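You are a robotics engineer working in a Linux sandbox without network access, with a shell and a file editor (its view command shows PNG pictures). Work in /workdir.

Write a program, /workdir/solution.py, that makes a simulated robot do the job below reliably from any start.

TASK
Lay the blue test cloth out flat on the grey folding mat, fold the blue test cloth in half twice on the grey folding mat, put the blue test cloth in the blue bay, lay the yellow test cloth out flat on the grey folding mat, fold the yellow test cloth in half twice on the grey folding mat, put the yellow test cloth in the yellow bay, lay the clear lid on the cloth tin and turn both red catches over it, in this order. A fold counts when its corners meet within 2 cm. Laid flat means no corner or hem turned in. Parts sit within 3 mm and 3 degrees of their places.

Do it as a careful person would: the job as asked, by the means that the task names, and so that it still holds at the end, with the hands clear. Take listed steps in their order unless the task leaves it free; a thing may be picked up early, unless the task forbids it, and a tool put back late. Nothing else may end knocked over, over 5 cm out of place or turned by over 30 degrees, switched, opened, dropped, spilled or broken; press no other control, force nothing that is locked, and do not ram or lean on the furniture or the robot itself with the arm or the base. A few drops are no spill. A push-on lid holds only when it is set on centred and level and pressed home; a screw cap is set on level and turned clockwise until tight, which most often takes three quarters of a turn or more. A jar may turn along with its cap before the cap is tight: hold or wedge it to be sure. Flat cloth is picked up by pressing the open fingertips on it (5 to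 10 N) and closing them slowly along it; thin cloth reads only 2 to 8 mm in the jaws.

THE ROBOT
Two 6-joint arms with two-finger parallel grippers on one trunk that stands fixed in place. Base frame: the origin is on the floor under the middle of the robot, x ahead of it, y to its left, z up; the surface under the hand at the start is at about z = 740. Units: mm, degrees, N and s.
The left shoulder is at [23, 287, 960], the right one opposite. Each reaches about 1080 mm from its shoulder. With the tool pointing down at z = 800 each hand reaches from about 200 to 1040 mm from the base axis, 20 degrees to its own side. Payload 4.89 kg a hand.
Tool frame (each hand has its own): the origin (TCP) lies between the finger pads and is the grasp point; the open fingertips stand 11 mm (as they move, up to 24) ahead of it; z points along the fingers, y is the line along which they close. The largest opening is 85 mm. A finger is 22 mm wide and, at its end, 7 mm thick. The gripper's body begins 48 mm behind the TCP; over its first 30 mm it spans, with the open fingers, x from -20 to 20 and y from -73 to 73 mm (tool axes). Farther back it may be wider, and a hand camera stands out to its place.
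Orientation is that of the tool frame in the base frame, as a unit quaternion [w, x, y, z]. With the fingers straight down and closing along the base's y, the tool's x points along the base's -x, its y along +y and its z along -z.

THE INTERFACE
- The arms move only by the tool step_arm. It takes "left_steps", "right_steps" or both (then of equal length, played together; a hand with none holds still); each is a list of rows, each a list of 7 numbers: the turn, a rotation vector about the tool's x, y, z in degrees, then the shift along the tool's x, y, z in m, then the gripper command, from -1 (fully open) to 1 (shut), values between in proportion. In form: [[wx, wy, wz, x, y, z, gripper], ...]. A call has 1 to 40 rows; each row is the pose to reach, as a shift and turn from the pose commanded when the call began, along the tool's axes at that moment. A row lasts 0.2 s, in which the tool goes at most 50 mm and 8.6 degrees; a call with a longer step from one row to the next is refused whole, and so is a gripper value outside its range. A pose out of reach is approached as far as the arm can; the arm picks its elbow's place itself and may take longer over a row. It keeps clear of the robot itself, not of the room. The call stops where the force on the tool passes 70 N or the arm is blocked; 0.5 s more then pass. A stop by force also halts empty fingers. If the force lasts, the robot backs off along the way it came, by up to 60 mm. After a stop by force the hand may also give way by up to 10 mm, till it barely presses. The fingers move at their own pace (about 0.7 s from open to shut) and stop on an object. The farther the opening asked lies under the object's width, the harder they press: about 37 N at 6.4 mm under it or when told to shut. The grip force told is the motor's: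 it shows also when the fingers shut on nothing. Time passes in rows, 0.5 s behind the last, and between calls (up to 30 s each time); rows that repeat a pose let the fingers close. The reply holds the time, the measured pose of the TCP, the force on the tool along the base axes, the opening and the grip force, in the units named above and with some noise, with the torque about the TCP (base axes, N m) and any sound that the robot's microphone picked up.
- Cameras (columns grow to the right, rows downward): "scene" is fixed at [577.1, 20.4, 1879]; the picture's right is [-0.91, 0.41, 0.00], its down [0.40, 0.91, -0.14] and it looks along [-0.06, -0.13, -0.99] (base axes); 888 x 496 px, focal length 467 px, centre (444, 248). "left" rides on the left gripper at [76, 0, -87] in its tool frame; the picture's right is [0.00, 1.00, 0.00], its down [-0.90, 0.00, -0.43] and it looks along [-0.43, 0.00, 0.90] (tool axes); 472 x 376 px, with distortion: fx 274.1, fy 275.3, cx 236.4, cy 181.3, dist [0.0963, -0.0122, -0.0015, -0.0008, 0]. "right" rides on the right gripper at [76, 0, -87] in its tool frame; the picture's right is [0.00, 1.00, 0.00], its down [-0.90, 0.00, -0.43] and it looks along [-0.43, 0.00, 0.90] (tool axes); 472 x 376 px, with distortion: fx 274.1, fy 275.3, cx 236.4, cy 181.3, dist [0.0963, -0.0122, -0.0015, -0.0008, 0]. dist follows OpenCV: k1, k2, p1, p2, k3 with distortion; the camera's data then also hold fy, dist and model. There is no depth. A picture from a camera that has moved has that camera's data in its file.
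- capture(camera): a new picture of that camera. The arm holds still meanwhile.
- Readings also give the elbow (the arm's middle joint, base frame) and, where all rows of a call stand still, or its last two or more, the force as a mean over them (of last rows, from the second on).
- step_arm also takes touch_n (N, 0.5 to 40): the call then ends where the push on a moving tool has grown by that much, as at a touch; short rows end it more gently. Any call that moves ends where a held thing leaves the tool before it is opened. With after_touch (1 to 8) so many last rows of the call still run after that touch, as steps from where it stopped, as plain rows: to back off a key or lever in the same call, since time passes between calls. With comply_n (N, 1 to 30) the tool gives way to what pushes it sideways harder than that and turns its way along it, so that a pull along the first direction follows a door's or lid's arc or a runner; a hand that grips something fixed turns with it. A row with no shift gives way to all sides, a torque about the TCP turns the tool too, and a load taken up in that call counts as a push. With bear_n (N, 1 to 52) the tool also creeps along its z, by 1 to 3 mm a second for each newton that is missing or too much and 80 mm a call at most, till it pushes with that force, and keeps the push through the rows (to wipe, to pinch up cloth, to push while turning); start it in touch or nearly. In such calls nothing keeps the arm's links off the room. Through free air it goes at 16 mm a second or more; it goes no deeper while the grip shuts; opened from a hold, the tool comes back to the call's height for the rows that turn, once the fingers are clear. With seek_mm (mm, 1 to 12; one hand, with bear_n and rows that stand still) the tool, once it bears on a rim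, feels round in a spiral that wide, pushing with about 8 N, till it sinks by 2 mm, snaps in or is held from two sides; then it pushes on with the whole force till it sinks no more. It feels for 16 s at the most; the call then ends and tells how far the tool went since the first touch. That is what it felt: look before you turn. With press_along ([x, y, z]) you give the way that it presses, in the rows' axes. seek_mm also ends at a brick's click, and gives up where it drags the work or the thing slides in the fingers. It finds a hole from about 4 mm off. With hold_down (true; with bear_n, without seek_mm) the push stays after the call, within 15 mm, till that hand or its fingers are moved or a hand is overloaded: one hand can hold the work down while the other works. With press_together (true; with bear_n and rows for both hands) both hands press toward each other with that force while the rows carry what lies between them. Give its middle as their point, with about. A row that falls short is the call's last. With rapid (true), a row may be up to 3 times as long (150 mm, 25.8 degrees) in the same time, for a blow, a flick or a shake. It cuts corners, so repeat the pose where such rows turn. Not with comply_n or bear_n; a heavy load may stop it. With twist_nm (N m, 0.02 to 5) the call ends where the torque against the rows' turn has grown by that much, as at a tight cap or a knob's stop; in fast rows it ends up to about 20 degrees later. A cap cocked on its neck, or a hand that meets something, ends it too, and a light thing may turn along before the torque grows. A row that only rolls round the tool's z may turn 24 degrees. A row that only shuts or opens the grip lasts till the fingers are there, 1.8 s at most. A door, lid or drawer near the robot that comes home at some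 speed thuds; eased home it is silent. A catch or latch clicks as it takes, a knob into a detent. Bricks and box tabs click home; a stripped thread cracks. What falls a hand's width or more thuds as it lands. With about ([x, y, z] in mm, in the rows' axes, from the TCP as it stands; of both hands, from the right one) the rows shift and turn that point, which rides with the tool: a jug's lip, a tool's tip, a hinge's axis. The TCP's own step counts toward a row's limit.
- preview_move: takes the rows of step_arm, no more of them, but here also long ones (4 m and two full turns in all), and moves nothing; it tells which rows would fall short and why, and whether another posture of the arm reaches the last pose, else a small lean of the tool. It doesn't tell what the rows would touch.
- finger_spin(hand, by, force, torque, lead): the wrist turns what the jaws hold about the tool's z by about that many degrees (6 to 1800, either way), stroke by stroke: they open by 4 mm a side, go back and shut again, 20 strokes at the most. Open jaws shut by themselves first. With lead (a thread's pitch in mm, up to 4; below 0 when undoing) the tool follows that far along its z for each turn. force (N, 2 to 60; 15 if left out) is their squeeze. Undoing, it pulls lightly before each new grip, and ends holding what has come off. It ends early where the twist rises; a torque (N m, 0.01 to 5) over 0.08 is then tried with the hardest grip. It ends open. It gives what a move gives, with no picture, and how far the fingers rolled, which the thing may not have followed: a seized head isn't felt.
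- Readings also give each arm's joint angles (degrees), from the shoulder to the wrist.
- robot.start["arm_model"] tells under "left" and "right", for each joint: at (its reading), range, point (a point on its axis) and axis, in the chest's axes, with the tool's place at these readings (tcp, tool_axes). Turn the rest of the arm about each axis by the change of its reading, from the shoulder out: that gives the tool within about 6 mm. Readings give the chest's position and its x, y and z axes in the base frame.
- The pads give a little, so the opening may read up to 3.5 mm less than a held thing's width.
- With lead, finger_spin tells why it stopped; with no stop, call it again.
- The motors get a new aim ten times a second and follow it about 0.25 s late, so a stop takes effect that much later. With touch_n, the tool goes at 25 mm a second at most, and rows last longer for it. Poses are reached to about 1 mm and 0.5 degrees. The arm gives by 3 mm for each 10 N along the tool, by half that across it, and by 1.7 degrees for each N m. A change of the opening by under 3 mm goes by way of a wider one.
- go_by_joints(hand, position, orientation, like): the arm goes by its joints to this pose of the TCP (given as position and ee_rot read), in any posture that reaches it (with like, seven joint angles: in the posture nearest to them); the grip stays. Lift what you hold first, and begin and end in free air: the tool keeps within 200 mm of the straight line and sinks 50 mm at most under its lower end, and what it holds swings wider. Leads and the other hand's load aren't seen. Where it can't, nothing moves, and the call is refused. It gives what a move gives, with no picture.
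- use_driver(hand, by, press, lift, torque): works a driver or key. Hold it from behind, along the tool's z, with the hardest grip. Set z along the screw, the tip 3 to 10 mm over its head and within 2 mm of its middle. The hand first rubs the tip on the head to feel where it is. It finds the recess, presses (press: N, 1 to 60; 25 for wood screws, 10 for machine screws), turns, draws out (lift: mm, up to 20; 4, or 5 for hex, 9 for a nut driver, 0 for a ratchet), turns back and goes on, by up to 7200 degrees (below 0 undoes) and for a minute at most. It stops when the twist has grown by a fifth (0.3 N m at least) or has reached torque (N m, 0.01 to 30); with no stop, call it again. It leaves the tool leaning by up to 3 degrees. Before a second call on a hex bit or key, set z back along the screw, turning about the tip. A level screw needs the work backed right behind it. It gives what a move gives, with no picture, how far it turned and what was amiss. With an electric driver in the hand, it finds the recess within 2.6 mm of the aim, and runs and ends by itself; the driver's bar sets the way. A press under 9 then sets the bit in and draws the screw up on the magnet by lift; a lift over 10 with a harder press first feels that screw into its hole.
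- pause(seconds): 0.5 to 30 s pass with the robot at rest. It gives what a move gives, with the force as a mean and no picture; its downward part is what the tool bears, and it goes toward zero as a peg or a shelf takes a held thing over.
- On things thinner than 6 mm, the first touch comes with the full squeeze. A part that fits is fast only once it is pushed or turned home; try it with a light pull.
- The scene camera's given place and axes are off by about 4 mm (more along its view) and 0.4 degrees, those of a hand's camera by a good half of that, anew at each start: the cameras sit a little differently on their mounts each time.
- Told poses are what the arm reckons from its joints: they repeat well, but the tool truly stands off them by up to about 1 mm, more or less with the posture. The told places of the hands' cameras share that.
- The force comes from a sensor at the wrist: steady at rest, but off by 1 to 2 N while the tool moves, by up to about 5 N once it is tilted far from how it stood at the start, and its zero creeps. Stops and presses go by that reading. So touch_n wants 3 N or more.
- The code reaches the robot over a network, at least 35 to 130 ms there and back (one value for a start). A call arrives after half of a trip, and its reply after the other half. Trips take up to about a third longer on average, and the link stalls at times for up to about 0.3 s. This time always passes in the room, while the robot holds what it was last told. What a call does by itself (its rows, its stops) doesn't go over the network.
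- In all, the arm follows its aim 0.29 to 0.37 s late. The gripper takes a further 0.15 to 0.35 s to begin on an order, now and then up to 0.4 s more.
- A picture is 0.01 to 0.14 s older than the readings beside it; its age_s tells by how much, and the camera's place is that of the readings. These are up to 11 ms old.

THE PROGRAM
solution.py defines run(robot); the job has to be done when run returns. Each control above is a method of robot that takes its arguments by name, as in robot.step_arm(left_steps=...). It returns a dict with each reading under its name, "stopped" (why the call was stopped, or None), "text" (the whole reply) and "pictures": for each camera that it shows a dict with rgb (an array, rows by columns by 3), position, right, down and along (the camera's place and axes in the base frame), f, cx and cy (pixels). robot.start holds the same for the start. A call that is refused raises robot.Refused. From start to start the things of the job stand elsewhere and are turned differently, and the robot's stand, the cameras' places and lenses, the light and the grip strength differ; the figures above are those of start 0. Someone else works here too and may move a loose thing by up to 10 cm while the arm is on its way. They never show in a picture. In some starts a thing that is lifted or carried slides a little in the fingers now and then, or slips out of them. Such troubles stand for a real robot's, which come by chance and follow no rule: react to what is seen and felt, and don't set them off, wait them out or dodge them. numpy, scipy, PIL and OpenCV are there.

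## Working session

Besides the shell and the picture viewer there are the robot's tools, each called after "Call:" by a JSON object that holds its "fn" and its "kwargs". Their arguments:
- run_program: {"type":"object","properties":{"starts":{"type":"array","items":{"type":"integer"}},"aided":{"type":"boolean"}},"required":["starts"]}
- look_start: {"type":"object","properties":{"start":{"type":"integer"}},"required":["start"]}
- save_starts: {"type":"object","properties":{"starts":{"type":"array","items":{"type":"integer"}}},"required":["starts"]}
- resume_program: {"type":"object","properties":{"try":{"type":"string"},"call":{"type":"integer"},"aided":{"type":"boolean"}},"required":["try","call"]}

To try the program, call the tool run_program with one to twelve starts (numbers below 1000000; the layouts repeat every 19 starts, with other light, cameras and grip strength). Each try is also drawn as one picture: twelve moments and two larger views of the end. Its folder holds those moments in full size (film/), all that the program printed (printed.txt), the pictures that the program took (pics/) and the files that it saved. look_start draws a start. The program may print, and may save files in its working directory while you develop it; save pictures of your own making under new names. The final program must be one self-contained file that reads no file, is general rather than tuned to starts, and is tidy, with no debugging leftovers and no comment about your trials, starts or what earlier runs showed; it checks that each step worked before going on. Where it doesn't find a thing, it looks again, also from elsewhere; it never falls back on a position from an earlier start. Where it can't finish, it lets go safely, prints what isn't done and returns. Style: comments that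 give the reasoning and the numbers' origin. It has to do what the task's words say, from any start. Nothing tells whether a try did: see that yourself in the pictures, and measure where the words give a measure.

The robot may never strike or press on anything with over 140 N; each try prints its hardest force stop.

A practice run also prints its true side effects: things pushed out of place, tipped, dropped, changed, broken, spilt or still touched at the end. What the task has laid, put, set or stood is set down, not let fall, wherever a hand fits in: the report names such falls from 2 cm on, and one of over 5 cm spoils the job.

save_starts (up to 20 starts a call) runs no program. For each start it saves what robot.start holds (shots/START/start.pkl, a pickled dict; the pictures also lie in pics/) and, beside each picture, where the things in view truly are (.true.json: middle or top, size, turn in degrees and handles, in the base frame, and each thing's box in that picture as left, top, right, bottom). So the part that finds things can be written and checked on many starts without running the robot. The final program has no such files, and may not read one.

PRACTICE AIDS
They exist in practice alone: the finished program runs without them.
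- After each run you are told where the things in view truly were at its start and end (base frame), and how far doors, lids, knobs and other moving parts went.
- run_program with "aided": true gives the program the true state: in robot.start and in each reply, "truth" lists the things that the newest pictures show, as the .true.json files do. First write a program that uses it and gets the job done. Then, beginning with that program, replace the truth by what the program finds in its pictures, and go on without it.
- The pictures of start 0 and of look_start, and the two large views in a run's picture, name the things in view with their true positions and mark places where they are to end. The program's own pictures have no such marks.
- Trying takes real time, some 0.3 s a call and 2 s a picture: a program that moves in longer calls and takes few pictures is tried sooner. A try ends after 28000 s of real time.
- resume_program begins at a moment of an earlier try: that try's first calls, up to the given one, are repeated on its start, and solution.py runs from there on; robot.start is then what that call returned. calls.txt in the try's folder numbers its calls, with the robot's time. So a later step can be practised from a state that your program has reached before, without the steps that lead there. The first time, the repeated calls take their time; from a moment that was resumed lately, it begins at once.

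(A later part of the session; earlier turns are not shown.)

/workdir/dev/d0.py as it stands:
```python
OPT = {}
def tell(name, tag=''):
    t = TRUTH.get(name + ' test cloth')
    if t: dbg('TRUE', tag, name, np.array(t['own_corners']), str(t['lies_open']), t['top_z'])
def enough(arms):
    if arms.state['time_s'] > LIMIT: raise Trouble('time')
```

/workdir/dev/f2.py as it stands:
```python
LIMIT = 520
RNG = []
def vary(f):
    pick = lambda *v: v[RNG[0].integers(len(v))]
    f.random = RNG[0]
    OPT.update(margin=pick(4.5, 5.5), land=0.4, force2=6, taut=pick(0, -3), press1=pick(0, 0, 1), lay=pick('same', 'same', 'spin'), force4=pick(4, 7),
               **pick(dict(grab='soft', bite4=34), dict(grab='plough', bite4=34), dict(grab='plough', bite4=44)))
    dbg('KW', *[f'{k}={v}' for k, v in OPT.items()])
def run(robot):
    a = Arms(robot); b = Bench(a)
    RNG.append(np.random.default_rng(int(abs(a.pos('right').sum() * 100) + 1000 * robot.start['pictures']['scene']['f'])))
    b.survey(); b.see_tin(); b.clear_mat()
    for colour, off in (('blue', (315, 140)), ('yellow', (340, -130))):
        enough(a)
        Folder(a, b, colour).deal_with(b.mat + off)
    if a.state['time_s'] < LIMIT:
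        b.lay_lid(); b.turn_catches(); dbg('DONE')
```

```bash
cd /workdir/dev; wc -l p1_base.py p2_see.py p3_bench.py p4_cloth.py d0.py f2.py z_log.py; cat p1_base.py
```

```text
  232 p1_base.py
  291 p2_see.py
  240 p3_bench.py
  547 p4_cloth.py
    6 d0.py
   17 f2.py
   46 z_log.py
 1379 total
import cv2
import numpy as np
from scipy import ndimage, optimize
from scipy.spatial.transform import Rotation

HANDS = ("left", "right")
SIDE = {"left": 1.0, "right": -1.0}          # sign of y on the hand's own side
OTHER = {"left": "right", "right": "left"}
TABLE_Z = 740.0
MAT_Z = 742.0
UP = np.array([0.0, 0.0, 1.0])


class Trouble(Exception):
    """A step did not work."""


def vec(*values):
    return np.array(values, float)


def at(xy, z):
    return vec(xy[0], xy[1], z)


def norm(v):
    return float(np.linalg.norm(v))


def unit(v):
    return np.asarray(v, float) / max(norm(v), 1e-9)


def heading(v):
    return float(np.degrees(np.arctan2(v[1], v[0])))


def way(degrees):
    return vec(np.cos(np.radians(degrees)), np.sin(np.radians(degrees)))


def left_of(v):
    return vec(-v[1], v[0])


def wrap(degrees, period=360.0):
    return (degrees + period / 2) % period - period / 2


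def turn(axis, degrees):
    return Rotation.from_rotvec(unit(axis) * degrees, degrees=True).as_matrix()


def down(yaw=0.0, lean=None):
    """Tool axes with the fingers down, closing across the heading `yaw`.

    `lean` is a level vector: the fingertips swing that way by its length in degrees.
    """
    axes = turn(UP, yaw) @ np.diag([-1.0, 1.0, -1.0])
    if lean is not None and norm(lean) > 0:
        axes = turn(vec(lean[1], -lean[0], 0), norm(lean)) @ axes
    return axes


def attitude(hand, place, axes):
    """The yaw and lean that give these axes. The yaw is taken on the turn that the wrist can make there.

    The last joint swings 175 degrees either way from the arm's own heading; the arm's plane passes
    through its base axis at (60, 420) and 133 mm beside the tool (arm_model).
    """
    lean = unit(axes[:2, 2]) * np.degrees(np.arccos(np.clip(-axes[2, 2], -1, 1)))
    x = down(0, lean).T @ axes[:, 0]
    reach = place[:2] - vec(60, 420 * SIDE[hand])
    middle = heading(reach) + SIDE[hand] * np.degrees(np.arcsin(133 / max(norm(reach), 200)))
    return middle + wrap(heading((x[0], -x[1])) - middle), lean


def tip_length(gap):
    """How far the fingertips stand ahead of the TCP: 24 mm shut and 11 mm open, on a 57 mm link."""
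    return 24.8 - 57.15 * (1 - np.sqrt(1 - (gap / 114.3 - 0.1) ** 2))


def tips(place, axes, gap, step=None):
    """The way point that puts the fingertips, not the TCP, at this place."""
    return place - axes[:, 2] * tip_length(gap), axes, gap, step


def eye(place, height, yaw=0.0, lean=-10.0):
    """The way point from which a hand's camera, `height` above a place, has it in the part that no finger hides.

    The camera rides at (76, 0, -87) on the tool, and that part's middle lies 16 degrees off the tool's axis.
    """
    axes = down(yaw, way(yaw) * lean)
    ray = down(yaw, way(yaw) * (lean + 16))[:, 2]
    return place + ray * height / ray[2] - axes @ vec(76, 0, -87), axes, 85


class Picture:
    """A camera's picture with its geometry."""

    def __init__(self, data, mount=np.zeros(6)):
        """`mount` corrects the told place (mm) and axes (degrees), both along the camera's own axes."""
        self.data = data
        self.rgb = np.ascontiguousarray(data["rgb"])
        told = np.array([data["right"], data["down"], data["along"]], float)
        self.position = np.array(data["position"], float) + mount[:3] @ told
        self.axes = Rotation.from_rotvec(mount[3:], degrees=True).as_matrix() @ told
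        self.matrix = np.array([[data["f"], 0, data["cx"]], [0, data.get("fy", data["f"]), data["cy"]], [0, 0, 1]])
        self.dist = np.array(data.get("dist", [0] * 5), float)

    def project(self, points):
        local = (np.asarray(points, float) - self.position) @ self.axes.T
        depth = np.maximum(local[..., 2], 1e-3)
        x, y = np.clip(local[..., 0] / depth, -2, 2), np.clip(local[..., 1] / depth, -2, 2)
        k1, k2, p1, p2, k3 = self.dist
        r2 = x * x + y * y
        gain = 1 + r2 * (k1 + r2 * (k2 + r2 * k3))
        u = x * gain + 2 * p1 * x * y + p2 * (r2 + 2 * x * x)
        v = y * gain + 2 * p2 * x * y + p1 * (r2 + 2 * y * y)
        return np.stack([u, v], -1) * np.diag(self.matrix)[:2] + self.matrix[:2, 2]

    def on_plane(self, pixels, z):
        """The level places of the points at height z that these pixels show."""
        pixels = np.asarray(pixels, float)
        flat = cv2.undistortPoints(pixels.reshape(-1, 1, 2), self.matrix, self.dist).reshape(-1, 2)
        rays = np.c_[flat, np.ones(len(flat))] @ self.axes
        places = self.position[:2] + rays[:, :2] * ((z - self.position[2]) / rays[:, 2:])
        return places.reshape(pixels.shape)


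class Arms:
    """Absolute moves of one or both hands, on top of step_arm's relative rows."""

    def __init__(self, robot):
        self.robot = robot
        self.state = dict(robot.start)
        self.order = {h: 0.0 if self.gap(h) < 10 else min(85.0, round(self.gap(h))) for h in HANDS}
        self.aim = {h: None for h in HANDS}
        self.mount = {camera: np.zeros(6) for camera in (*HANDS, "scene")}

    def note(self, reply):
        self.state.update(reply)
        return reply

    def pos(self, hand):
        return np.array(self.state[hand + "_position"], float)

    def rot(self, hand):
        w, x, y, z = self.state[hand + "_ee_rot"]
        return Rotation.from_quat([x, y, z, w]).as_matrix()

    def gap(self, hand):
        return self.state[hand + "_finger_gap"]

    def force(self, hand):
        return np.array(self.state[hand + "_ft_force"], float)

    def look(self, camera):
        return Picture(self.note(self.robot.capture(camera=camera))["pictures"][camera], self.mount[camera])

    def origin(self, hand, pressed):
        """The pose that rows count from. A hand that presses stands off its aim, so the aim is used then."""
        return self.aim[hand] if pressed and self.aim[hand] else (self.pos(hand), self.rot(hand))

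    def play(self, poses, pressed=False, **options):
        """Run absolute poses (place, axes, gap), one a row; False if the call ended early."""
        for first in range(0, len(next(iter(poses.values()))), 40):
            rows = {}
            for hand, chunk in poses.items():
                place, axes = self.origin(hand, pressed)
                rows[hand + "_steps"] = [
                    [*Rotation.from_matrix(axes.T @ r).as_rotvec(degrees=True), *(axes.T @ (p - place) / 1000), 1 - g / 42.5]
                    for p, r, g in chunk[first:first + 40]]
            reply = self.note(self.robot.step_arm(**rows, **options))
            ends = {hand: chunk[first:first + 40][-1] for hand, chunk in poses.items()}
            done = not reply["stopped"] and all(norm(self.pos(h) - end[0]) < 10 for h, end in ends.items())
            for hand, end in ends.items():
                self.order[hand], self.aim[hand] = end[2], end[:2] if done else None
            if not done:
                return False
        return True

    def move(self, paths, step=45.0, pressed=False, **options):
        """Take the hands together through way points (place, axes, gap, mm a row); None keeps a value."""
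        now = {h: (*self.origin(h, pressed), self.order[h]) for h in paths}
        poses = {h: [] for h in paths}
        for index in range(max(len(path) for path in paths.values())):
            legs, count = {}, 1
            for hand, path in paths.items():
                point = (tuple(path[index]) if index < len(path) else ()) + (None,) * 4
                goal = tuple(old if new is None else new for old, new in zip(now[hand], point))
                ends = [np.r_[place, np.hstack(attitude(hand, place, axes))] for place, axes, _ in (now[hand], goal)]
                leg = ends[1] - ends[0]
                # A row may hold 50 mm and 8.6 degrees.
                count = max(count, int(np.ceil(norm(leg[:3]) / (point[3] or step))), int(np.ceil((abs(leg[3]) + norm(leg[4:])) / 8.3)))
                legs[hand] = goal, ends
            for hand, (goal, ends) in legs.items():
                poses[hand] += [(row[:3], down(row[3], row[4:]), goal[2]) for row in np.linspace(*ends, count + 1)[1:]]
                now[hand] = goal
        return self.play(poses, pressed, **options)

    def go(self, hand, place=None, axes=None, gap=None, **options):
        return self.move({hand: [(place, axes, gap)]}, **options)

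    def view(self, hand, pose, **others):
        """Go to a pose and look. A picture may be 0.14 s older than its pose, so the hand first comes to rest."""
        self.move({hand: [pose, (), ()], **{other: [point] for other, point in others.items()}})
        return self.look(hand)

    def strain(self, hand, path):
        """Degrees by which a path comes too near the stretched elbow or the wrist's end stop; 0 if it is easy."""
        model = self.robot.start["arm_model"][hand]
        points, axes, known = (np.array(model[key], float) for key in ("point", "axis", "at"))
        joints = np.array(self.state[hand + "_joint angles"], float)
        worst = 0.0
        for place, goal, *_ in path:
            # Newton steps from the last posture follow the same branch as the moving arm.
            for _ in range(25):
                rot, shift, columns = np.eye(3), np.array(self.state["chest position"], float), []
                for point, axis, step in zip(points, axes, Rotation.from_rotvec(axes * (joints - known)[:, None], degrees=True).as_matrix()):
                    columns.append((rot @ point + shift, rot @ axis))
                    rot, shift = rot @ step, shift + rot @ (point - step @ point)
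                tcp = rot @ model["tcp"] + shift
                error = np.r_[(place - tcp) / 300, Rotation.from_matrix(goal @ (rot @ np.transpose(model["tool_axes"])).T).as_rotvec()]
                if norm(error) < 0.005:
                    break
                through, about = np.array(columns).transpose(1, 0, 2)
                jacobian = np.c_[np.cross(about, tcp - through) / 300, about].T
                change = jacobian.T @ np.linalg.solve(jacobian @ jacobian.T + 0.002 * np.eye(6), error)
                joints += np.degrees(change) * min(1.0, 0.6 / norm(change))
            worst = max(worst, 18 - joints[3], abs(joints[6]) - 167, 300 * norm(error) - 2)
        return worst
```

```bash
cd /workdir/dev; cat p2_see.py
```

```text
# Sizes and heights of the things, in mm, as measured in the hand cameras' pictures and by touch.
MAT_SIZE = (366, 476)
RIM_SIZE, RIM_Z = (350, 170), 744.0          # the grey rim under the lid's plate; it sinks into the tin
HANDLE = (60, 18)
SEATED_HANDLE_Z = 802.0                      # the handle's mid-height with the lid on the tin
KNOB_SPAN, KNOB_Z = 384.0, 804.0
KNOB_OFFSET = 3.0                            # a knob's middle lies off its pivot, toward its tongue


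class Plan:
    """A picture redrawn as seen from above on the level plane z: columns run along x, rows along y."""

    def __init__(self, picture, centre, half, z=MAT_Z, mm=1.0, grey=(1.0, 1.0, 1.0)):
        self.origin, self.mm = np.asarray(centre[:2], float) - half, mm
        x, y = np.meshgrid(*[self.origin[i] + np.arange(0, 2 * half[i], mm) for i in (0, 1)])
        pixels = picture.project(np.stack([x, y, np.full_like(x, z)], -1)).astype(np.float32)
        height, width = picture.rgb.shape[:2]
        self.seen = np.all((pixels >= 1) & (pixels <= (width - 2, height - 2)), -1)
        # A hand camera's open fingers fill the lower corners of its picture and its palm the lower rim.
        across, low = np.moveaxis((pixels - picture.matrix[:2, 2]) / picture.matrix[0, 0], -1, 0)
        self.seen &= (low < 0.62) & ((np.abs(across) < 0.32) | (low < 0.10 + 0.65 * np.maximum(0, np.abs(across) - 0.47)))
        rgb = cv2.GaussianBlur(picture.rgb.astype(np.float32), (0, 0), 0.6) * (np.mean(grey) / np.float32(grey))
        self.rgb = cv2.remap(rgb.astype(np.float32), pixels[..., 0], pixels[..., 1], cv2.INTER_LINEAR)
        self.xy = np.stack([x, y], -1)
        # Log ratios against green do not change with shade; the offset calms the noise in the dark.
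        logs = np.log(self.rgb + 6)
        self.red, self.blue = logs[..., 0] - logs[..., 1], logs[..., 2] - logs[..., 1]
        self.light = logs.mean(-1)

    def places(self, pixels):
        return self.origin + np.asarray(pixels, float) * self.mm

    def sample(self, image, places):
        pixels = (np.asarray(places, float) - self.origin) / self.mm
        return ndimage.map_coordinates(image.astype(np.float32), [pixels[..., 1], pixels[..., 0]], order=1)

    def dark_lines(self, width):
        """How much darker each place is than what lies on both sides of it, within that many mm."""
        light = np.where(self.seen, self.light, 0).astype(np.float32)
        return cv2.morphologyEx(light, cv2.MORPH_BLACKHAT, disc(width / self.mm)) * self.seen

    def cloth_colour(self, colour):
        """About 1 on that cloth and 0 or less on mat and wood.

        Against grey, (red, blue) is (-0.3, 0.35) on the blue cloth, (0.16, -0.75) on the yellow one
        and (0.2, -0.33) on wood.
        """
        if colour == "blue":
            return (self.blue - self.red) / 0.7
        return (-self.blue - 1.5 * self.red) / 0.5


def blobs(mask, least):
    """The connected parts of a mask with at least that many pixels, largest first."""
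    count, labels, stats, _ = cv2.connectedComponentsWithStats(mask.astype(np.uint8))
    order = sorted(range(1, count), key=lambda i: -stats[i, cv2.CC_STAT_AREA])
    return [labels == i for i in order if stats[i, cv2.CC_STAT_AREA] >= least]


def disc(size):
    return cv2.getStructuringElement(cv2.MORPH_ELLIPSE, (int(size) | 1,) * 2)


def tidy(mask, close, open_):
    mask = cv2.morphologyEx(mask.astype(np.uint8), cv2.MORPH_OPEN, disc(open_))
    return ndimage.binary_fill_holes(cv2.morphologyEx(mask, cv2.MORPH_CLOSE, disc(close)))


def cross(a, b):
    return a[..., 0] * b[..., 1] - a[..., 1] * b[..., 0]


class Box:
    """A level rectangle: its centre, the heading of its length, and its length and width."""

    def __init__(self, centre, yaw, size):
        self.centre, self.yaw, self.size = np.asarray(centre, float), float(yaw), np.asarray(size, float)

    def normals(self, sides):
        return way(self.yaw + 90 * sides).T

    def corners(self):
        return cv2.boxPoints((tuple(self.centre), tuple(self.size), self.yaw)).astype(float)

    def outside(self, places):
        """How far places lie beyond the sides; below 0 inside."""
        return (np.abs((places - self.centre) @ turn(UP, self.yaw)[:2, :2]) - self.size / 2).max(-1)

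    def misfit(self, places, sides):
        return ((places - self.centre) * self.normals(sides)).sum(1) - self.size[sides % 2] / 2

    def trace(self, plan, image, reach, least, order):
        """Places within `reach` of the sides where the image (order 0) or its outward slope (order 1) peaks."""
        sides = np.repeat(np.arange(4), 30)
        normals = self.normals(sides)
        along = np.tile(np.linspace(-0.46, 0.46, 30), 4) * self.size[1 - sides % 2]
        feet = self.centre + normals * self.size[sides % 2, None] / 2 + self.normals(sides + 1) * along[:, None]
        lines = feet[:, None] + normals[:, None] * np.arange(-reach, reach, 0.25)[:, None]
        profiles = ndimage.gaussian_filter1d(plan.sample(image, lines), 6, axis=1, order=order) * 4 ** order
        good = (profiles.max(1) > least) & (plan.sample(plan.seen, lines).min(1) > 0.9)
        return lines[np.arange(len(lines)), profiles.argmax(1)][good], sides[good]

    def fitted(self, places, sides):
        """The rectangle that fits the traced places best, and how many of each side's agree with it.

        A camera's scale may be off by a percent or two, so the size may give that much.
        """
        def box(values):
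            return Box(values[:2], values[2], self.size * (1 + values[3] / 100))

        best = box(optimize.least_squares(lambda v: np.r_[box(v).misfit(places, sides), v[3]],
                                          [*self.centre, self.yaw, 0], loss="soft_l1").x)
        return best, np.bincount(sides[np.abs(best.misfit(places, sides)) < 3], minlength=4)


def best_box(plan, image, size, rings, yaws):
    """Where a pattern of nested rectangles (growth in mm, weight) matches a plan's image best."""
    half = int(np.hypot(*size) / 2 / plan.mm) + 6
    best = -np.inf, None
    for yaw in yaws:
        pattern = np.zeros((2 * half + 1,) * 2, np.float32)
        for growth, weight in rings:
            ring = Box((half, half), yaw, (np.asarray(size) + growth) / plan.mm).corners()
            cv2.polylines(pattern, [np.int32(ring * 16)], True, weight, shift=4)
        score = cv2.filter2D(image.astype(np.float32), -1, pattern / np.abs(pattern).sum(), borderType=cv2.BORDER_CONSTANT)
        _, most, _, pixel = cv2.minMaxLoc(score)
        if most > best[0]:
            best = most, Box(plan.places(pixel), yaw, size)
    return best[1]


def mat_edges(picture, mat):
    """Places on the mat's edges near this guess: outward, grey gives way to wood there."""
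    plan = Plan(picture, mat.centre, mat.size / 2 + 40)
    return mat.trace(plan, plan.red - plan.blue, 12, 0.02, 1)


def find_mat(picture):
    plan = Plan(picture, picture.position, vec(480, 480), mm=3)
    # Clipping keeps the strong colours of the cloths and the tin's frames from outweighing the wood.
    wood = plan.red - plan.blue
    wood = np.clip(wood - np.median(wood[plan.seen]), -0.5, 0.5) * plan.seen
    guess = best_box(plan, wood, MAT_SIZE, ((8, 1), (-8, -1)), np.arange(-6, 6.1, 1.5))
    mat, support = guess.fitted(*mat_edges(picture, guess))
    return mat if np.sort(support)[1] >= 12 else None


def find_lid(picture, centre, half):
    """The lid on the table, by its rim: the clear plate hardly shows, and the handle may shine like the mat."""
    plan = Plan(picture, centre, half, z=RIM_Z, mm=2)
    lines = cv2.GaussianBlur(np.minimum(plan.dark_lines(14), 0.2), (0, 0), 1.2)
    guess = best_box(plan, lines, RIM_SIZE, ((0, 2), (-24, -1), (24, -1)), np.arange(-90, 90, 2.0))
    plan = Plan(picture, guess.centre, vec(220, 220), z=RIM_Z)
    lid, support = guess.fitted(*guess.trace(plan, plan.dark_lines(14), 8, 0.03, 0))
    return lid if np.sort(support)[1] >= 10 and support.sum() >= 60 else None


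def block(plan, picture, mask, z, height):
    """Centre, heading, length and width of the upright block at mid-height z that has this silhouette."""
    places = plan.xy[mask]
    centre = places.mean(0)
    # Seen from the side, the block's height smears the silhouette along the line of sight.
    smear = (centre - picture.position[:2]) / (picture.position[2] - z) * height
    spreads, axes = np.linalg.eigh(np.cov(places.T) - np.outer(smear, smear) / 12)
    return Box(centre, wrap(heading(axes[:, 1]), 180), np.sqrt(12 * np.abs(spreads[::-1])))


class Catch:
    """A catch as its knob shows it. Open, the tongue points to the mat; `sense` is the way that it turns to shut."""

    def __init__(self, knob, sense, tin_yaw):
        self.sense = sense
        self.angle = wrap(sense * (knob.yaw - tin_yaw - 90) - 45, 180) + 45
        self.pivot = knob.centre - KNOB_OFFSET * way(tin_yaw + 90 + sense * self.angle)


def find_catches(picture, grey):
    """The front and the back catch, or None."""
    plan = Plan(picture, picture.position, vec(420, 420), z=KNOB_Z, grey=grey)
    # Against grey the knobs have a red ratio near 1; wood and yellow stay under 0.3.
    knobs = [block(plan, picture, mask, KNOB_Z, 16) for mask in blobs((plan.red > 0.5) & plan.seen, 120)[:4]]
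    for front in knobs:
        for back in knobs:
            span = back.centre - front.centre
            if span[0] > 0 and abs(norm(span) - KNOB_SPAN) < 15:
                return Catch(front, -1, heading(span)), Catch(back, 1, heading(span))
    return None


def find_handles(picture):
    """Black bars of the size of the lid's handle, placed as if the lid lay on the tin."""
    plan = Plan(picture, picture.position[:2] - vec(0, 160), vec(300, 230), z=SEATED_HANDLE_Z, mm=1.0)
    bars = [block(plan, picture, mask, SEATED_HANDLE_Z, 26) for mask in blobs(tidy(plan.dark_lines(45) > 0.5, 9, 3), 500)]
    return [bar for bar in bars if 45 < bar.size[0] < 72 and bar.size[1] < 36]


def locate_handle(first, second):
    """The middle of the handle in space and its heading, from two pictures; None if they show none."""
    for one in find_handles(first):
        for two in find_handles(second):
            rays = [at(bar.centre, SEATED_HANDLE_Z) - seen.position for bar, seen in ((one, first), (two, second))]
            lengths = np.linalg.lstsq(np.c_[rays[0], -rays[1]], second.position - first.position, rcond=None)[0]
            ends = [seen.position + length * ray for seen, length, ray in zip((first, second), lengths, rays)]
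            if norm(ends[0] - ends[1]) < 5 and 752 < ends[0][2] < 845:
                return (ends[0] + ends[1]) / 2, one.yaw + wrap(two.yaw - one.yaw, 180) / 2
    return None


class Corner:
    """A jutting point of an outline: its tip, the way into the cloth, its angle and its two straight edges."""

    def __init__(self, index, tip, inward, angle, edges):
        self.index, self.tip, self.inward, self.angle, self.edges = index, tip, inward, angle, edges


class Outline:
    """The rim of a cloth as seen from above, counterclockwise, a point every 2 mm."""

    def __init__(self, plan, mask):
        pixels = max(cv2.findContours(mask.astype(np.uint8), cv2.RETR_EXTERNAL, cv2.CHAIN_APPROX_NONE)[0], key=len)[:, 0]
        points = ndimage.gaussian_filter1d(plan.places(pixels), 2.0, axis=0, mode="wrap")
        if cross(points, np.roll(points, -1, 0)).sum() < 0:
            points = points[::-1]
        ring = np.vstack([points, points[:1]])
        along = np.r_[0, np.cumsum(np.linalg.norm(np.diff(ring, axis=0), axis=1))]
        self.points = np.stack([np.interp(np.arange(0, along[-1], 2.0), along, ring[:, i]) for i in (0, 1)], -1)
        self.area = mask.sum() * plan.mm ** 2
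        self.centre = plan.xy[mask].mean(0)
        self.whole = bool(plan.seen[ndimage.binary_dilation(mask, iterations=3)].all()
                          and not (mask[[0, -1]].any() or mask[:, [0, -1]].any()))
        self.corners = self.find_corners()

    def arc(self, first, last):
        return self.points[np.arange(first, last + np.sign(last - first), np.sign(last - first)) % len(self.points)]

    def depth(self, place):
        """How far a place lies inside the rim."""
        return cv2.pointPolygonTest(self.points.astype(np.float32), tuple(map(float, place)), True)

    def nearest(self, place):
        return int(np.argmin(np.linalg.norm(self.points - place, axis=1)))

    def quad(self):
        """The corners of the four straight sides that fit the rim: near left, near right, far right, far left."""
        centre, _, yaw = cv2.minAreaRect(self.points.astype(np.float32))
        lines = []
        for side in range(4):
            outward = way(wrap(yaw, 90) + 90 + 90 * side)
            out, along = (self.points - centre) @ outward, (self.points - centre) @ left_of(outward)
            chosen = (out > 0.6 * out.max()) & (np.abs(along) < 0.8 * np.abs(along).max())
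            slope, offset = np.polyfit(along[chosen], out[chosen], 1) if chosen.sum() > 5 else (0, out.max())
            lines.append((outward - np.clip(slope, -0.5, 0.5) * left_of(outward), offset))
        return np.array([centre + np.linalg.solve(*zip(lines[i], lines[(i + 1) % 4])) for i in range(4)])

    def flaws(self):
        """The quad's side lengths, how far the rim strays from each side, and how much of each corner is missing."""
        quad = self.quad()
        ahead = np.roll(quad, -1, 0)
        strays = [max(abs(self.depth(start + share * (end - start))) for share in np.linspace(0.1, 0.9, 25)) for start, end in zip(quad, ahead)]
        return np.linalg.norm(ahead - quad, axis=1), np.array(strays), np.array([-self.depth(corner) for corner in quad])

    def angles(self, span):
        ahead, behind = (np.roll(self.points, -k, 0) - self.points for k in (span, -span))
        return np.degrees(np.arctan2(cross(ahead, behind), (ahead * behind).sum(1))) % 360

    def straight(self, index, sense):
        """How far the rim runs from a corner, one way, before it bends by more than 3 mm."""
        length = 0.0
        for count in range(8, len(self.points) // 2, 2):
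            arc = self.arc(index + 3 * sense, index + count * sense)
            if np.abs(cross(arc - arc[0], unit(arc[-1] - arc[0]))).max() > 3 + 0.015 * count:
                break
            length = norm(arc[-1] - self.points[index])
        return length

    def find_corners(self):
        sharp = 0.6 * self.angles(8) + 0.4 * self.angles(16)
        corners = []
        for index in np.flatnonzero((sharp == ndimage.minimum_filter1d(sharp, 21, mode="wrap")) & (sharp < 150)):
            ways = [unit(np.diff(self.arc(index + 3 * s, index + 15 * s)[[0, -1]], axis=0)[0]) for s in (1, -1)]
            angle = (heading(ways[1]) - heading(ways[0])) % 360
            corners.append(Corner(index, self.points[index], way(heading(ways[0]) + angle / 2), angle,
                                  [self.straight(index, s) for s in (1, -1)]))
        return corners


def find_cloth(plan, colour, allowed=True):
    """The outline of the largest patch of that colour, or None."""
    found = blobs(tidy((plan.cloth_colour(colour) > 0.45) & plan.seen & allowed, 9, 3), 5000 / plan.mm ** 2)
    return Outline(plan, found[0]) if found else None
```

```bash
cd /workdir/dev; sed -n 1,420p p4_cloth.py
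```

```text
CLOTH = 274.0        # a flat cloth's side
GIVE = 1 / 3         # mm by which the arm gives for a newton along the tool
TIP = 7.0            # half the width of a finger at its very end, where it is chamfered


class Grip:
    """Fingers that bear on the cloth `wide` apart round `start` and meet at `end`.

    `step` is how much higher the finger at `end` stands, on top of the layers.
    """

    def __init__(self, start, end, wide, yaw, step=0.0):
        self.start, self.end, self.wide, self.yaw, self.step = start, end, wide, wrap(yaw, 180), step
        self.floor, self.press, self.lean = MAT_Z, 1.5, vec(0, 0)

    def facing(self, yaw):
        """The gripper closes alike after a half turn; take the turn that is nearer to this yaw."""
        self.yaw = yaw + wrap(self.yaw - yaw, 180)
        return self

    def leaning(self, lean):
        self.lean = lean
        return self

    def feet(self):
        return self.start + np.outer((-1, 1), way(self.yaw + 90)) * (self.wide / 2 + 7)

    def axes(self, gap=0):
        return down(self.yaw, self.lean + unit(self.end - self.start) * np.degrees(self.step / (max(gap, 16) + 7)))

    def pose(self, gap, lift, step=None):
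        """The way point at which the lowest fingertip edge is `lift` over the floor."""
        axes = self.axes(gap)
        z = self.floor + lift + (gap / 2 + 5) * abs(axes[2, 1]) + TIP * abs(axes[2, 0])
        return tips(at(self.end + (self.start - self.end) * gap / self.wide, z), axes, gap, step)


def pinch(spot, ridge, wide=45.0):
    """Both fingers on the cloth raise a ridge between them. Only the layer that they touch comes up."""
    return Grip(spot, spot, wide, heading(ridge))


def plough(rim, inward, bite=38.0, step=1.5):
    """One finger holds the cloth down while the other sweeps its rim up from the mat, with all its layers.

    The cloth buckles in waves of 35 mm, so the bite is that much and a little more.
    """
    return Grip(rim + inward * (bite - 12) / 2, rim + inward * bite, bite + 12, heading(inward) + 90, step)


class Pair:
    """Two grips shared out between the hands, and the spin that brings the hands side by side."""

    def __init__(self, grips):
        # The left hand takes the grip farther left, or else the nearer one.
        self.grips = dict(zip(HANDS, sorted(grips, key=lambda grip: 0.15 * grip.end[0] - grip.end[1])))
        self.span = self.grips["left"].end - self.grips["right"].end
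        self.spin = wrap(90 - heading(self.span))
        choices = [{h: self.grips[h].yaw + extra for h, extra in zip(HANDS, (a, b))} for a in (-180, 0, 180) for b in (-180, 0, 180)]
        self.yaws = min(choices, key=self.awkwardness)

    def room(self, yaws):
        """The least distance between the hands, each seen from above as discs: wrist, knuckles and camera."""
        offsets, radii = vec((0, 0), (0, 35), (0, -35), (-76, 0)), vec(45, 27, 27, 30)
        least = np.inf
        for moment in ("start", "end"):
            left, right = (getattr(self.grips[h], moment) + offsets @ turn(UP, -yaws[h])[:2, :2] for h in HANDS)
            least = min(least, (np.linalg.norm(left[:, None] - right, axis=-1) - radii[:, None] - radii).min())
        return least

    def awkwardness(self, yaws):
        # Over the mat, the wrists' range is 151 degrees either way from a yaw of 21 toward the other side.
        over = max(abs(SIDE[h] * (yaws[h] + extra) + 21) - 151 for h in HANDS for extra in (0, self.spin))
        return sum(abs(yaws[h] + self.spin / 2) for h in HANDS) + 8 * max(0, 50 - self.room(yaws)) + 50 * max(0, over)

    def fits(self):
        """One behind the other, the hands need 215 mm, since the left wrist stands out between them."""
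        return self.room(self.yaws) > 25 and (abs(self.span[1]) > 0.45 * norm(self.span) or norm(self.span) > 215)


class Folder:
    """Spreads, folds and stows one cloth.

    A sharp bend stays in the cloth as a crease, and a creased corner stands up. So grips keep off the corners.
    """

    def __init__(self, arms, bench, colour):
        self.arms, self.bench, self.colour = arms, bench, colour
        self.mat = Box(bench.mat, 0, MAT_SIZE)
        # Both hands reach best at y = 0; the mat has 70 mm to spare on that side.
        self.middle = bench.mat + vec(0, np.clip(-80 - bench.mat[1], 0, 70))
        self.held = [self.middle]
        self.sense = -1 if colour == "blue" else 1
        self.random = np.random.default_rng(0)

    def look(self, spot):
        arms = self.arms
        if spot[0] < self.mat.centre[0] + 120:
            pose = eye(at(spot, MAT_Z), 460)
        else:
            pose = eye(at(vec(spot[0], min(spot[1], -20)), MAT_Z), 380, lean=15)
        plan = Plan(arms.view("right", pose, left=self.bench.parked("left")), spot, vec(270, 330), z=MAT_Z + 3, grey=self.bench.grey)
        # The bays are framed in the cloths' colours.
        return find_cloth(plan, self.colour, self.bench.tin.outside(plan.xy) > 8)

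    def find(self, first):
        """The cloth's whole outline. Look where it should be, then on the mat and round it."""
        spots = [first, self.middle] + [self.mat.centre + offset for offset in ((330, 120), (330, -160), (0, 250), (0, -150))]
        for spot in spots:
            for _ in range(3):
                outline = self.look(spot)
                if not outline:
                    break
                if outline.whole:
                    return outline
                spot = outline.centre
            if outline:
                return outline
        raise Trouble(f"the {self.colour} cloth is not in sight")

    def is_free(self, grip):
        """Clear of the tin and the back wall, and no finger has to climb the mat's edge."""
        climbs = self.mat.outside(grip.feet()).max() > -8 and self.mat.outside(grip.end) < 8
        return not climbs and self.bench.tin.outside(grip.feet()).min() > 45 and grip.start[0] < self.mat.centre[0] + 420

    def bear(self, grips, force, above=80):
        """Set the open fingertips on the cloth and find the depth at which they press with this force."""
        arms = self.arms
        for grip in grips.values():
            grip.floor = MAT_Z if self.mat.outside(grip.start) < 0 else TABLE_Z
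        if not arms.move({h: [g.pose(g.wide, above), g.pose(g.wide, 25), ()] for h, g in grips.items()}):
            return False
        zero = {h: arms.force(h)[2] for h in grips}
        for attempt in range(4):
            if not arms.move({h: [g.pose(g.wide, -g.press, 9), (), ()] for h, g in grips.items()}, pressed=attempt > 0):
                return False
            felt = {h: arms.force(h)[2] - zero[h] for h in grips}
            for hand, grip in grips.items():
                grip.press += 2.0 if felt[hand] < 1 else (force - felt[hand]) * GIVE
            if min(felt.values()) >= 1:
                break
        dbg('FELT', *felt.values())
        return True

    def shut(self, grips, ease):
        """Shut the fingers along the cloth and lift it a little; True if every hand holds some.

        Shut fingers are so stiff that they chatter on the mat, so they rise by `ease` as the cloth comes between them.
        """
        arms = self.arms
        shares = [*np.linspace(1, 0, 8), 0, 0]
        for _ in range(3):
            # The fingers follow their order a row later than the arm does.
            rows = {h: [g.pose(g.wide * now, ease * max(0, 1 - now / 0.3) - g.press)[:2] + (g.wide * then,)
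                        for now, then in zip(shares, shares[1:])] for h, g in grips.items()}
            if arms.play(rows, pressed=True) or max(map(arms.gap, grips)) < 5:
                break
            left = max(arms.gap(h) / g.wide for h, g in grips.items())
            shares = [left] + [share for share in shares if share < left - 0.07 or share == 0]
        arms.move({h: [g.pose(0, 20 + max(0, -g.press), 12)] for h, g in grips.items()}, pressed=True)
        dbg('GRIP', *[arms.gap(h) for h in grips])
        return self.holds(grips)

    def holds(self, hands):
        """Empty fingers read under 1 mm."""
        return min(map(self.arms.gap, hands)) > 1.0

    def take(self, grips, force=6.0):
        return self.bear(grips, force) and self.shut(grips, force * GIVE + 1.5)

    def release(self, hands, onward=vec(0, 0), gap=28):
        """Open, and leave the way that the gripped hem is to fall."""
        places = {h: self.arms.pos(h) + at(30 * onward, 0) for h in hands}
        self.arms.move({h: [(None, None, gap), (), (place + 20 * UP, None, None, 20), (place + 70 * UP,)] for h, place in places.items()})

    def draw_out(self, hand, grip):
        """Hang the cloth from one grip and draw it out along the mat; a true corner then trails."""
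        end = self.middle + vec(0, -165 if hand == "right" else -100)
        if self.take({hand: grip}):
            # The cloth's diagonal is 390 mm long.
            self.arms.move({hand: [(at(grip.end + 60 * unit(self.middle - grip.end), 950),), (at(end + vec(30, 370), 1130), down()), (), (),
                                   tips(at(end, 765), down(0, vec(0, 20)), 0, 35)]})
            self.held = [end]
        self.release([hand], vec(0, -1))

    def fetch(self, outline):
        """Draw the cloth out by a jutting point, best one that looks like a corner."""
        options = []
        for corner in outline.corners:
            grip = plough(corner.tip, corner.inward)
            for hand in HANDS:
                # Pointing down, a hand reaches 925 mm from its arm's base axis.
                reach = norm(grip.start - vec(60, 420 * SIDE[hand]))
                cost = abs(corner.angle - 85) + 0.1 * reach + 10 * max(0, reach - 890) + 200 * (not self.is_free(grip))
                options.append((cost + 40 * (hand == "left") + 25 * self.random.random(), hand, grip))
        _, hand, grip = min(options, key=lambda option: option[0])
        if hand == "left":
            self.arms.go("right", *self.bench.parked("right"))
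        self.draw_out(hand, grip)

    def unfold(self, corner, centre):
        """Open a poor fold by its top layer, near the corner where the layers lie loose."""
        inward = unit(centre - corner)
        grip = pinch(corner + 50 * inward, left_of(inward))
        grip.press = -2.0 if self.mat.outside(grip.end) < 0 else -8.0
        self.draw_out("right", grip)

    def along_hem(self, outline, first, last):
        """Grips on the hem that runs counterclockwise between two corners, 27 mm from its ends."""
        along = unit(last - first)
        return [plough(spot - left_of(along) * outline.depth(spot), left_of(along)) for spot in (first + 27 * along, last - 27 * along)]

    def choose(self, outline):
        """Two grips to hang the cloth from, best the ends of a hem.

        What hung lowest last time was free to fall open, so true corners and hems are likeliest there.
        """
        def trailing(place):
            if len(self.held) == 1:
                return norm(place - self.held[0])
            return abs(cross(unit(self.held[1] - self.held[0]), place - self.held[0]))

        farthest = max(trailing(point) for point in outline.points[::5])
        options = []
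        if outline.area > 0.84 * CLOTH ** 2:
            quad = outline.quad()
            for side, (length, stray, _) in enumerate(zip(*outline.flaws())):
                ends = quad[side], quad[(side + 1) % 4]
                score = 1.5 * trailing(np.mean(ends, 0)) / farthest - max(0, abs(length - CLOTH) - 5) / 14 - stray / 8
                options.append((score + 5, self.along_hem(outline, *ends), 'quad'))

        def genuine(corner):
            share = trailing(corner.tip) / farthest
            square = np.exp(-((corner.angle - 90) / 28) ** 2) * (0.5 + 0.5 * min(1, min(corner.edges) / 70))
            return np.log(square * (1.0 if share > 0.9 else 0.7 if share > 0.4 else 0.4) + 0.03)

        for first in outline.corners:
            for last in outline.corners:
                count = (last.index - first.index) % len(outline.points)
                chord = norm(last.tip - first.tip)
                if not 0 < count <= len(outline.points) / 2:
                    continue
                arc = outline.arc(first.index, first.index + count)
                score = genuine(first) + genuine(last) - 1.4 * (chord > CLOTH + 20) - 0.7 * (2 * count > CLOTH + 38)
                if abs(chord - CLOTH) < 18 and np.abs(cross(arc - arc[0], unit(arc[-1] - arc[0]))).max() < 14 and min(first.angle, last.angle) > 65:
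                    options.append((score + 1, self.along_hem(outline, first.tip, last.tip), 'hem'))
                options.append((score + min(0, chord - 220) / 100, [plough(c.tip, c.inward) for c in (first, last)], 'points'))

        # A little chance keeps a stubborn shape from meeting the same grips again.
        for _, grips, kind in sorted(options, key=lambda option: 0.3 * self.random.normal() - option[0]):
            pair = Pair(grips)
            if pair.fits() and all(map(self.is_free, grips)):
                dbg('CHOICE', kind, 'room', pair.room(pair.yaws))
                return pair
        return None

    def spread(self, outline, pair):
        """Hang the cloth taut between the hands and draw it down onto the mat, the same face up."""
        arms, yaws, spin = self.arms, pair.yaws, pair.spin
        middle, half = pair.grips["right"].end + pair.span / 2, norm(pair.span) / 2 - 4
        ahead = vec(np.sign(cross(pair.span, outline.centre - middle)), 0)
        dbg('PAIR', middle, pair.span, 'spin', spin, 'ahead', ahead[0], *yaws.values())
        # It hangs over the edge of the mat that its lower hem is to lie at, as far as the arms allow.
        start = vec(np.clip(self.middle[0] - 190 * ahead[0], 250, 745), self.middle[1])
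        if not self.take({h: g.facing(yaws[h]) for h, g in pair.grips.items()}):
            return self.release(HANDS)
        lift = {h: [(at(middle + share * (start - middle) + SIDE[h] * half * way(90 - spin * (1 - share)), z), down(yaws[h] + spin * share))
                    for share, z in ((0, 850), (0.15, 950), (0.4, 1020), (0.7, 1045), (1, 1045))] for h in HANDS}
        if not arms.move(lift) and norm((arms.pos("left") + arms.pos("right")) / 2 - at(start, 1045)) > 30:
            arms.move({h: [(at(arms.pos(h), 800),)] for h in HANDS})
            return self.release(HANDS)

        def pull():
            return (arms.force("right")[1] - arms.force("left")[1]) / 2

        for _ in range(3):
            if pull() > 0.75 or not self.holds(HANDS) or arms.move(
                    {h: [(at(start + vec(0, SIDE[h] * 180), 1045), None, None, 3.5)] for h in HANDS}, touch_n=3):
                break
        half = (arms.pos("left")[1] - arms.pos("right")[1]) / 2 - np.clip(1 + 1.2 * pull(), 0, 6)
        dbg('WIDTH', 2 * half, pull(), *map(arms.gap, HANDS))
        end = self.middle + ahead * (CLOTH / 2 - 22)

        def pose(hand, place, z, step=None):
            return tips(at(place + vec(0, SIDE[hand] * half), z), down(yaws[hand] + spin), 0, step)

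        # A call ends where one hand loses the cloth; the other still lays it down.
        for _ in range(3):
            if arms.move({h: [pose(h, start, min(1000, arms.pos(h)[2])), pose(h, end - 40 * ahead, 800, 35), pose(h, end, 775, 20),
                              pose(h, end, MAT_Z + 12, 10)] for h in HANDS}) or max(map(arms.gap, HANDS)) < 1:
                break
            start = (arms.pos("left") + arms.pos("right"))[:2] / 2
        self.held = [end + vec(0, SIDE[h] * half) for h in HANDS]
        self.release(HANDS, ahead)

    def smooth(self, outline):
        """Slide the cloth by the hem that trailed, so that the hem that was held rolls out from under it."""
        quad = outline.quad()
        first, last = max(zip(quad, np.roll(quad, -1, 0)), key=lambda ends: norm(np.mean(ends, 0) - np.mean(self.held, 0)))
        along = unit(last - first)
        inward = left_of(along)
        spots = first + 50 * along, last - 50 * along
        grips = Pair([pinch(spot + inward * (16 - outline.depth(spot)), inward, 50).facing(0) for spot in spots]).grips
        room = -self.mat.outside(np.array(spots)).max() if abs(inward[0]) > 0.7 else 0
        if room > 30 and self.bear(grips, 5.0):
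            poses = {h: g.pose(g.wide, -g.press)[0] for h, g in grips.items()}
            shift = at(-inward * min(room - 15, 42), 0)
            self.arms.move({h: [(p,), (p + shift + vec(0, 1.5 * SIDE[h], 0), None, None, 8), (), (p + shift + 40 * UP, None, None, 20)]
                            for h, p in poses.items()}, pressed=True)

    def is_flat(self, outline):
        """A hem turned in takes 17 mm or more off a side, a corner turned in as much off its tip."""
        lengths, strays, cuts = outline.flaws()
        dbg('FLAWS', outline.area / CLOTH ** 2 * 100, lengths, strays, cuts)
        return (outline.area > 0.98 * CLOTH ** 2 and np.abs(lengths - CLOTH).max() < 11 and strays.max() < 7 and cuts.max() < 16
                and self.mat.outside(outline.points).max() < -5)

    def flatten(self, outline):
        for lay in range(16):
            tell(self.colour, f'it{lay}')
            if not self.is_flat(outline) and outline.area > 0.88 * CLOTH ** 2 and len(self.held) == 2:
                self.smooth(outline)
                outline = self.find(self.middle)
                tell(self.colour, 'smooth')
            if self.is_flat(outline):
                return outline
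            enough(self.arms)
            pair = self.choose(outline) if self.mat.outside(outline.centre) < 0 else None
            if pair:
                self.spread(outline, pair)
            else:
                self.fetch(outline)
            outline = self.find(self.middle)
        raise Trouble(f"the {self.colour} cloth does not lie flat")

    def is_folded(self, outline, size):
        """Whether the outline is a clean rectangle of this size along x and y, on the mat."""
        lengths, strays, cuts = outline.flaws()
        dbg('QUAD', outline.area / CLOTH ** 2 * 100, lengths, strays, cuts)
        return np.abs(lengths - np.tile(size[::-1], 2)).max() < 10 and strays.max() < 6.5 and cuts.max() < 17

    def fold_once(self, flat):
        """Lift the cloth by its middle line, so that the halves hang evenly, and lay it down toward the tin."""
        arms = self.arms
        quad = flat.quad()
        near, far = quad[:2].mean(0), quad[2:].mean(0)
        along = unit(far - near)
        grips = {"left": pinch(near + 12 * along, along).facing(0), "right": pinch(far - 12 * along, along).facing(0)}
        if not self.take(grips):
            self.release(HANDS)
            return False
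        half = norm(far - near) / 2 - 12
        top = MAT_Z + CLOTH / 2 + 15
        goal = self.middle + vec(-12, -70)

        def pose(hand, place, z, yaw=0, tilt=0, step=None):
            return tips(at(place - SIDE[hand] * half * way(yaw), z), down(yaw, vec(0, tilt)), 0, step)

        arms.move({h: [pose(h, (near + far) / 2, MAT_Z + 85, heading(along), 0, 25), pose(h, (near + far) / 2, top, heading(along), 0, 25),
                       pose(h, goal + vec(0, 225), top, 0, 0, 30), pose(h, goal + vec(0, 165), MAT_Z + 122, 0, 4, 25),
                       pose(h, goal + vec(0, 110), MAT_Z + 85, 0, 12, 25), pose(h, goal + vec(0, 40), MAT_Z + 32, 0, 22, 25),
                       pose(h, goal, MAT_Z + 14, 0, 25, 18)] for h in HANDS})
        self.release(HANDS, vec(0, -1), 24)
        self.held = [goal + vec(-half, 0), goal + vec(half, 0)]
        return True

    def press(self, first, last, shares, depth):
        """Press a crease flat, so that it stays where it is. It runs counterclockwise between two corners."""
        along = unit(last - first)
        path = []
        for share in shares:
            spot = first + share * (last - first) + 9 * left_of(along)
            grip = Grip(spot, spot, 63, heading(along) + 90).facing(45)
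            path += [grip.pose(63, 34), grip.pose(63, 8, 14), grip.pose(63, depth, 5), (), grip.pose(63, 34, 20)]
        self.arms.move({"right": [(path[0][0] + 50 * UP, *path[0][1:])] + path})

    def see_hems(self, picture, rim, inward):
        """How far inside `rim` the strip's lower and upper hem lie where two fingers are to land.

        Seen at a slant, the upper hem is a dark line on the lower layer; without one, it covers the lower hem.
        """
        plan = Plan(picture, rim, vec(60, 60), z=MAT_Z + 1.2, mm=0.5, grey=self.bench.grey)
        depths = np.arange(-20, 30, 0.5)
        lower, upper = [], []
        for finger in (-24, 24):
            lines = rim + np.outer(finger + np.arange(-6, 7), left_of(inward))[:, None] + np.outer(depths, inward)
            cloth = plan.sample(plan.cloth_colour(self.colour), lines).mean(0)
            lower.append(depths[np.argmax(cloth > (cloth[:10].mean() + cloth[-20:].mean()) / 2)])
            dimming = -ndimage.gaussian_filter1d(plan.sample(plan.light, lines).mean(0), 1.5, order=1)
            dimming *= (depths > lower[-1] + 2) & (depths < lower[-1] + 22)
            upper.append(depths[dimming.argmax()] if dimming.max() > 0.035 else lower[-1])
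            dbg('HEM', lower[-1], depths[dimming.argmax()], round(dimming.max() * 1000))
        return max(lower), min(upper)

    def bare_hem(self, rim, inward):
        """The left hand's grip on both layers of the strip's open side, or None.

        A pinch takes only the layer that it touches. So the top layer is drawn back a little, and the
        fingers, leaning, set only their edges on the strip of lower layer that is then bare.
        """
        arms = self.arms

        def edge_at(depth, lean):
            return pinch(rim + (depth + TIP * np.cos(np.radians(lean))) * inward, inward).facing(-90).leaning(lean * inward)

        for _ in range(4):
            lower, upper = self.see_hems(arms.view("left", edge_at(14, 30).pose(45, 14)), rim, inward)
            tell(self.colour, 'hover')
            bare = upper - lower
            if bare >= OPT['margin']:
                dbg('BARE', bare)
                return edge_at(lower + OPT['land'] * bare, 30)
            # Pressed this lightly, the top layer slides and the lower one stays.
            start, end = edge_at(upper, -6), edge_at(max(lower + OPT['margin'] + 4, upper + 5), -6)
            start.press = -1.0
            if not self.bear({"left": start}, 2.5, 25):
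                break
            arms.move({"left": [start.pose(45, -start.press), end.pose(45, -start.press, 4), (), end.pose(45, 14, 8)]}, pressed=True)
        return None
```

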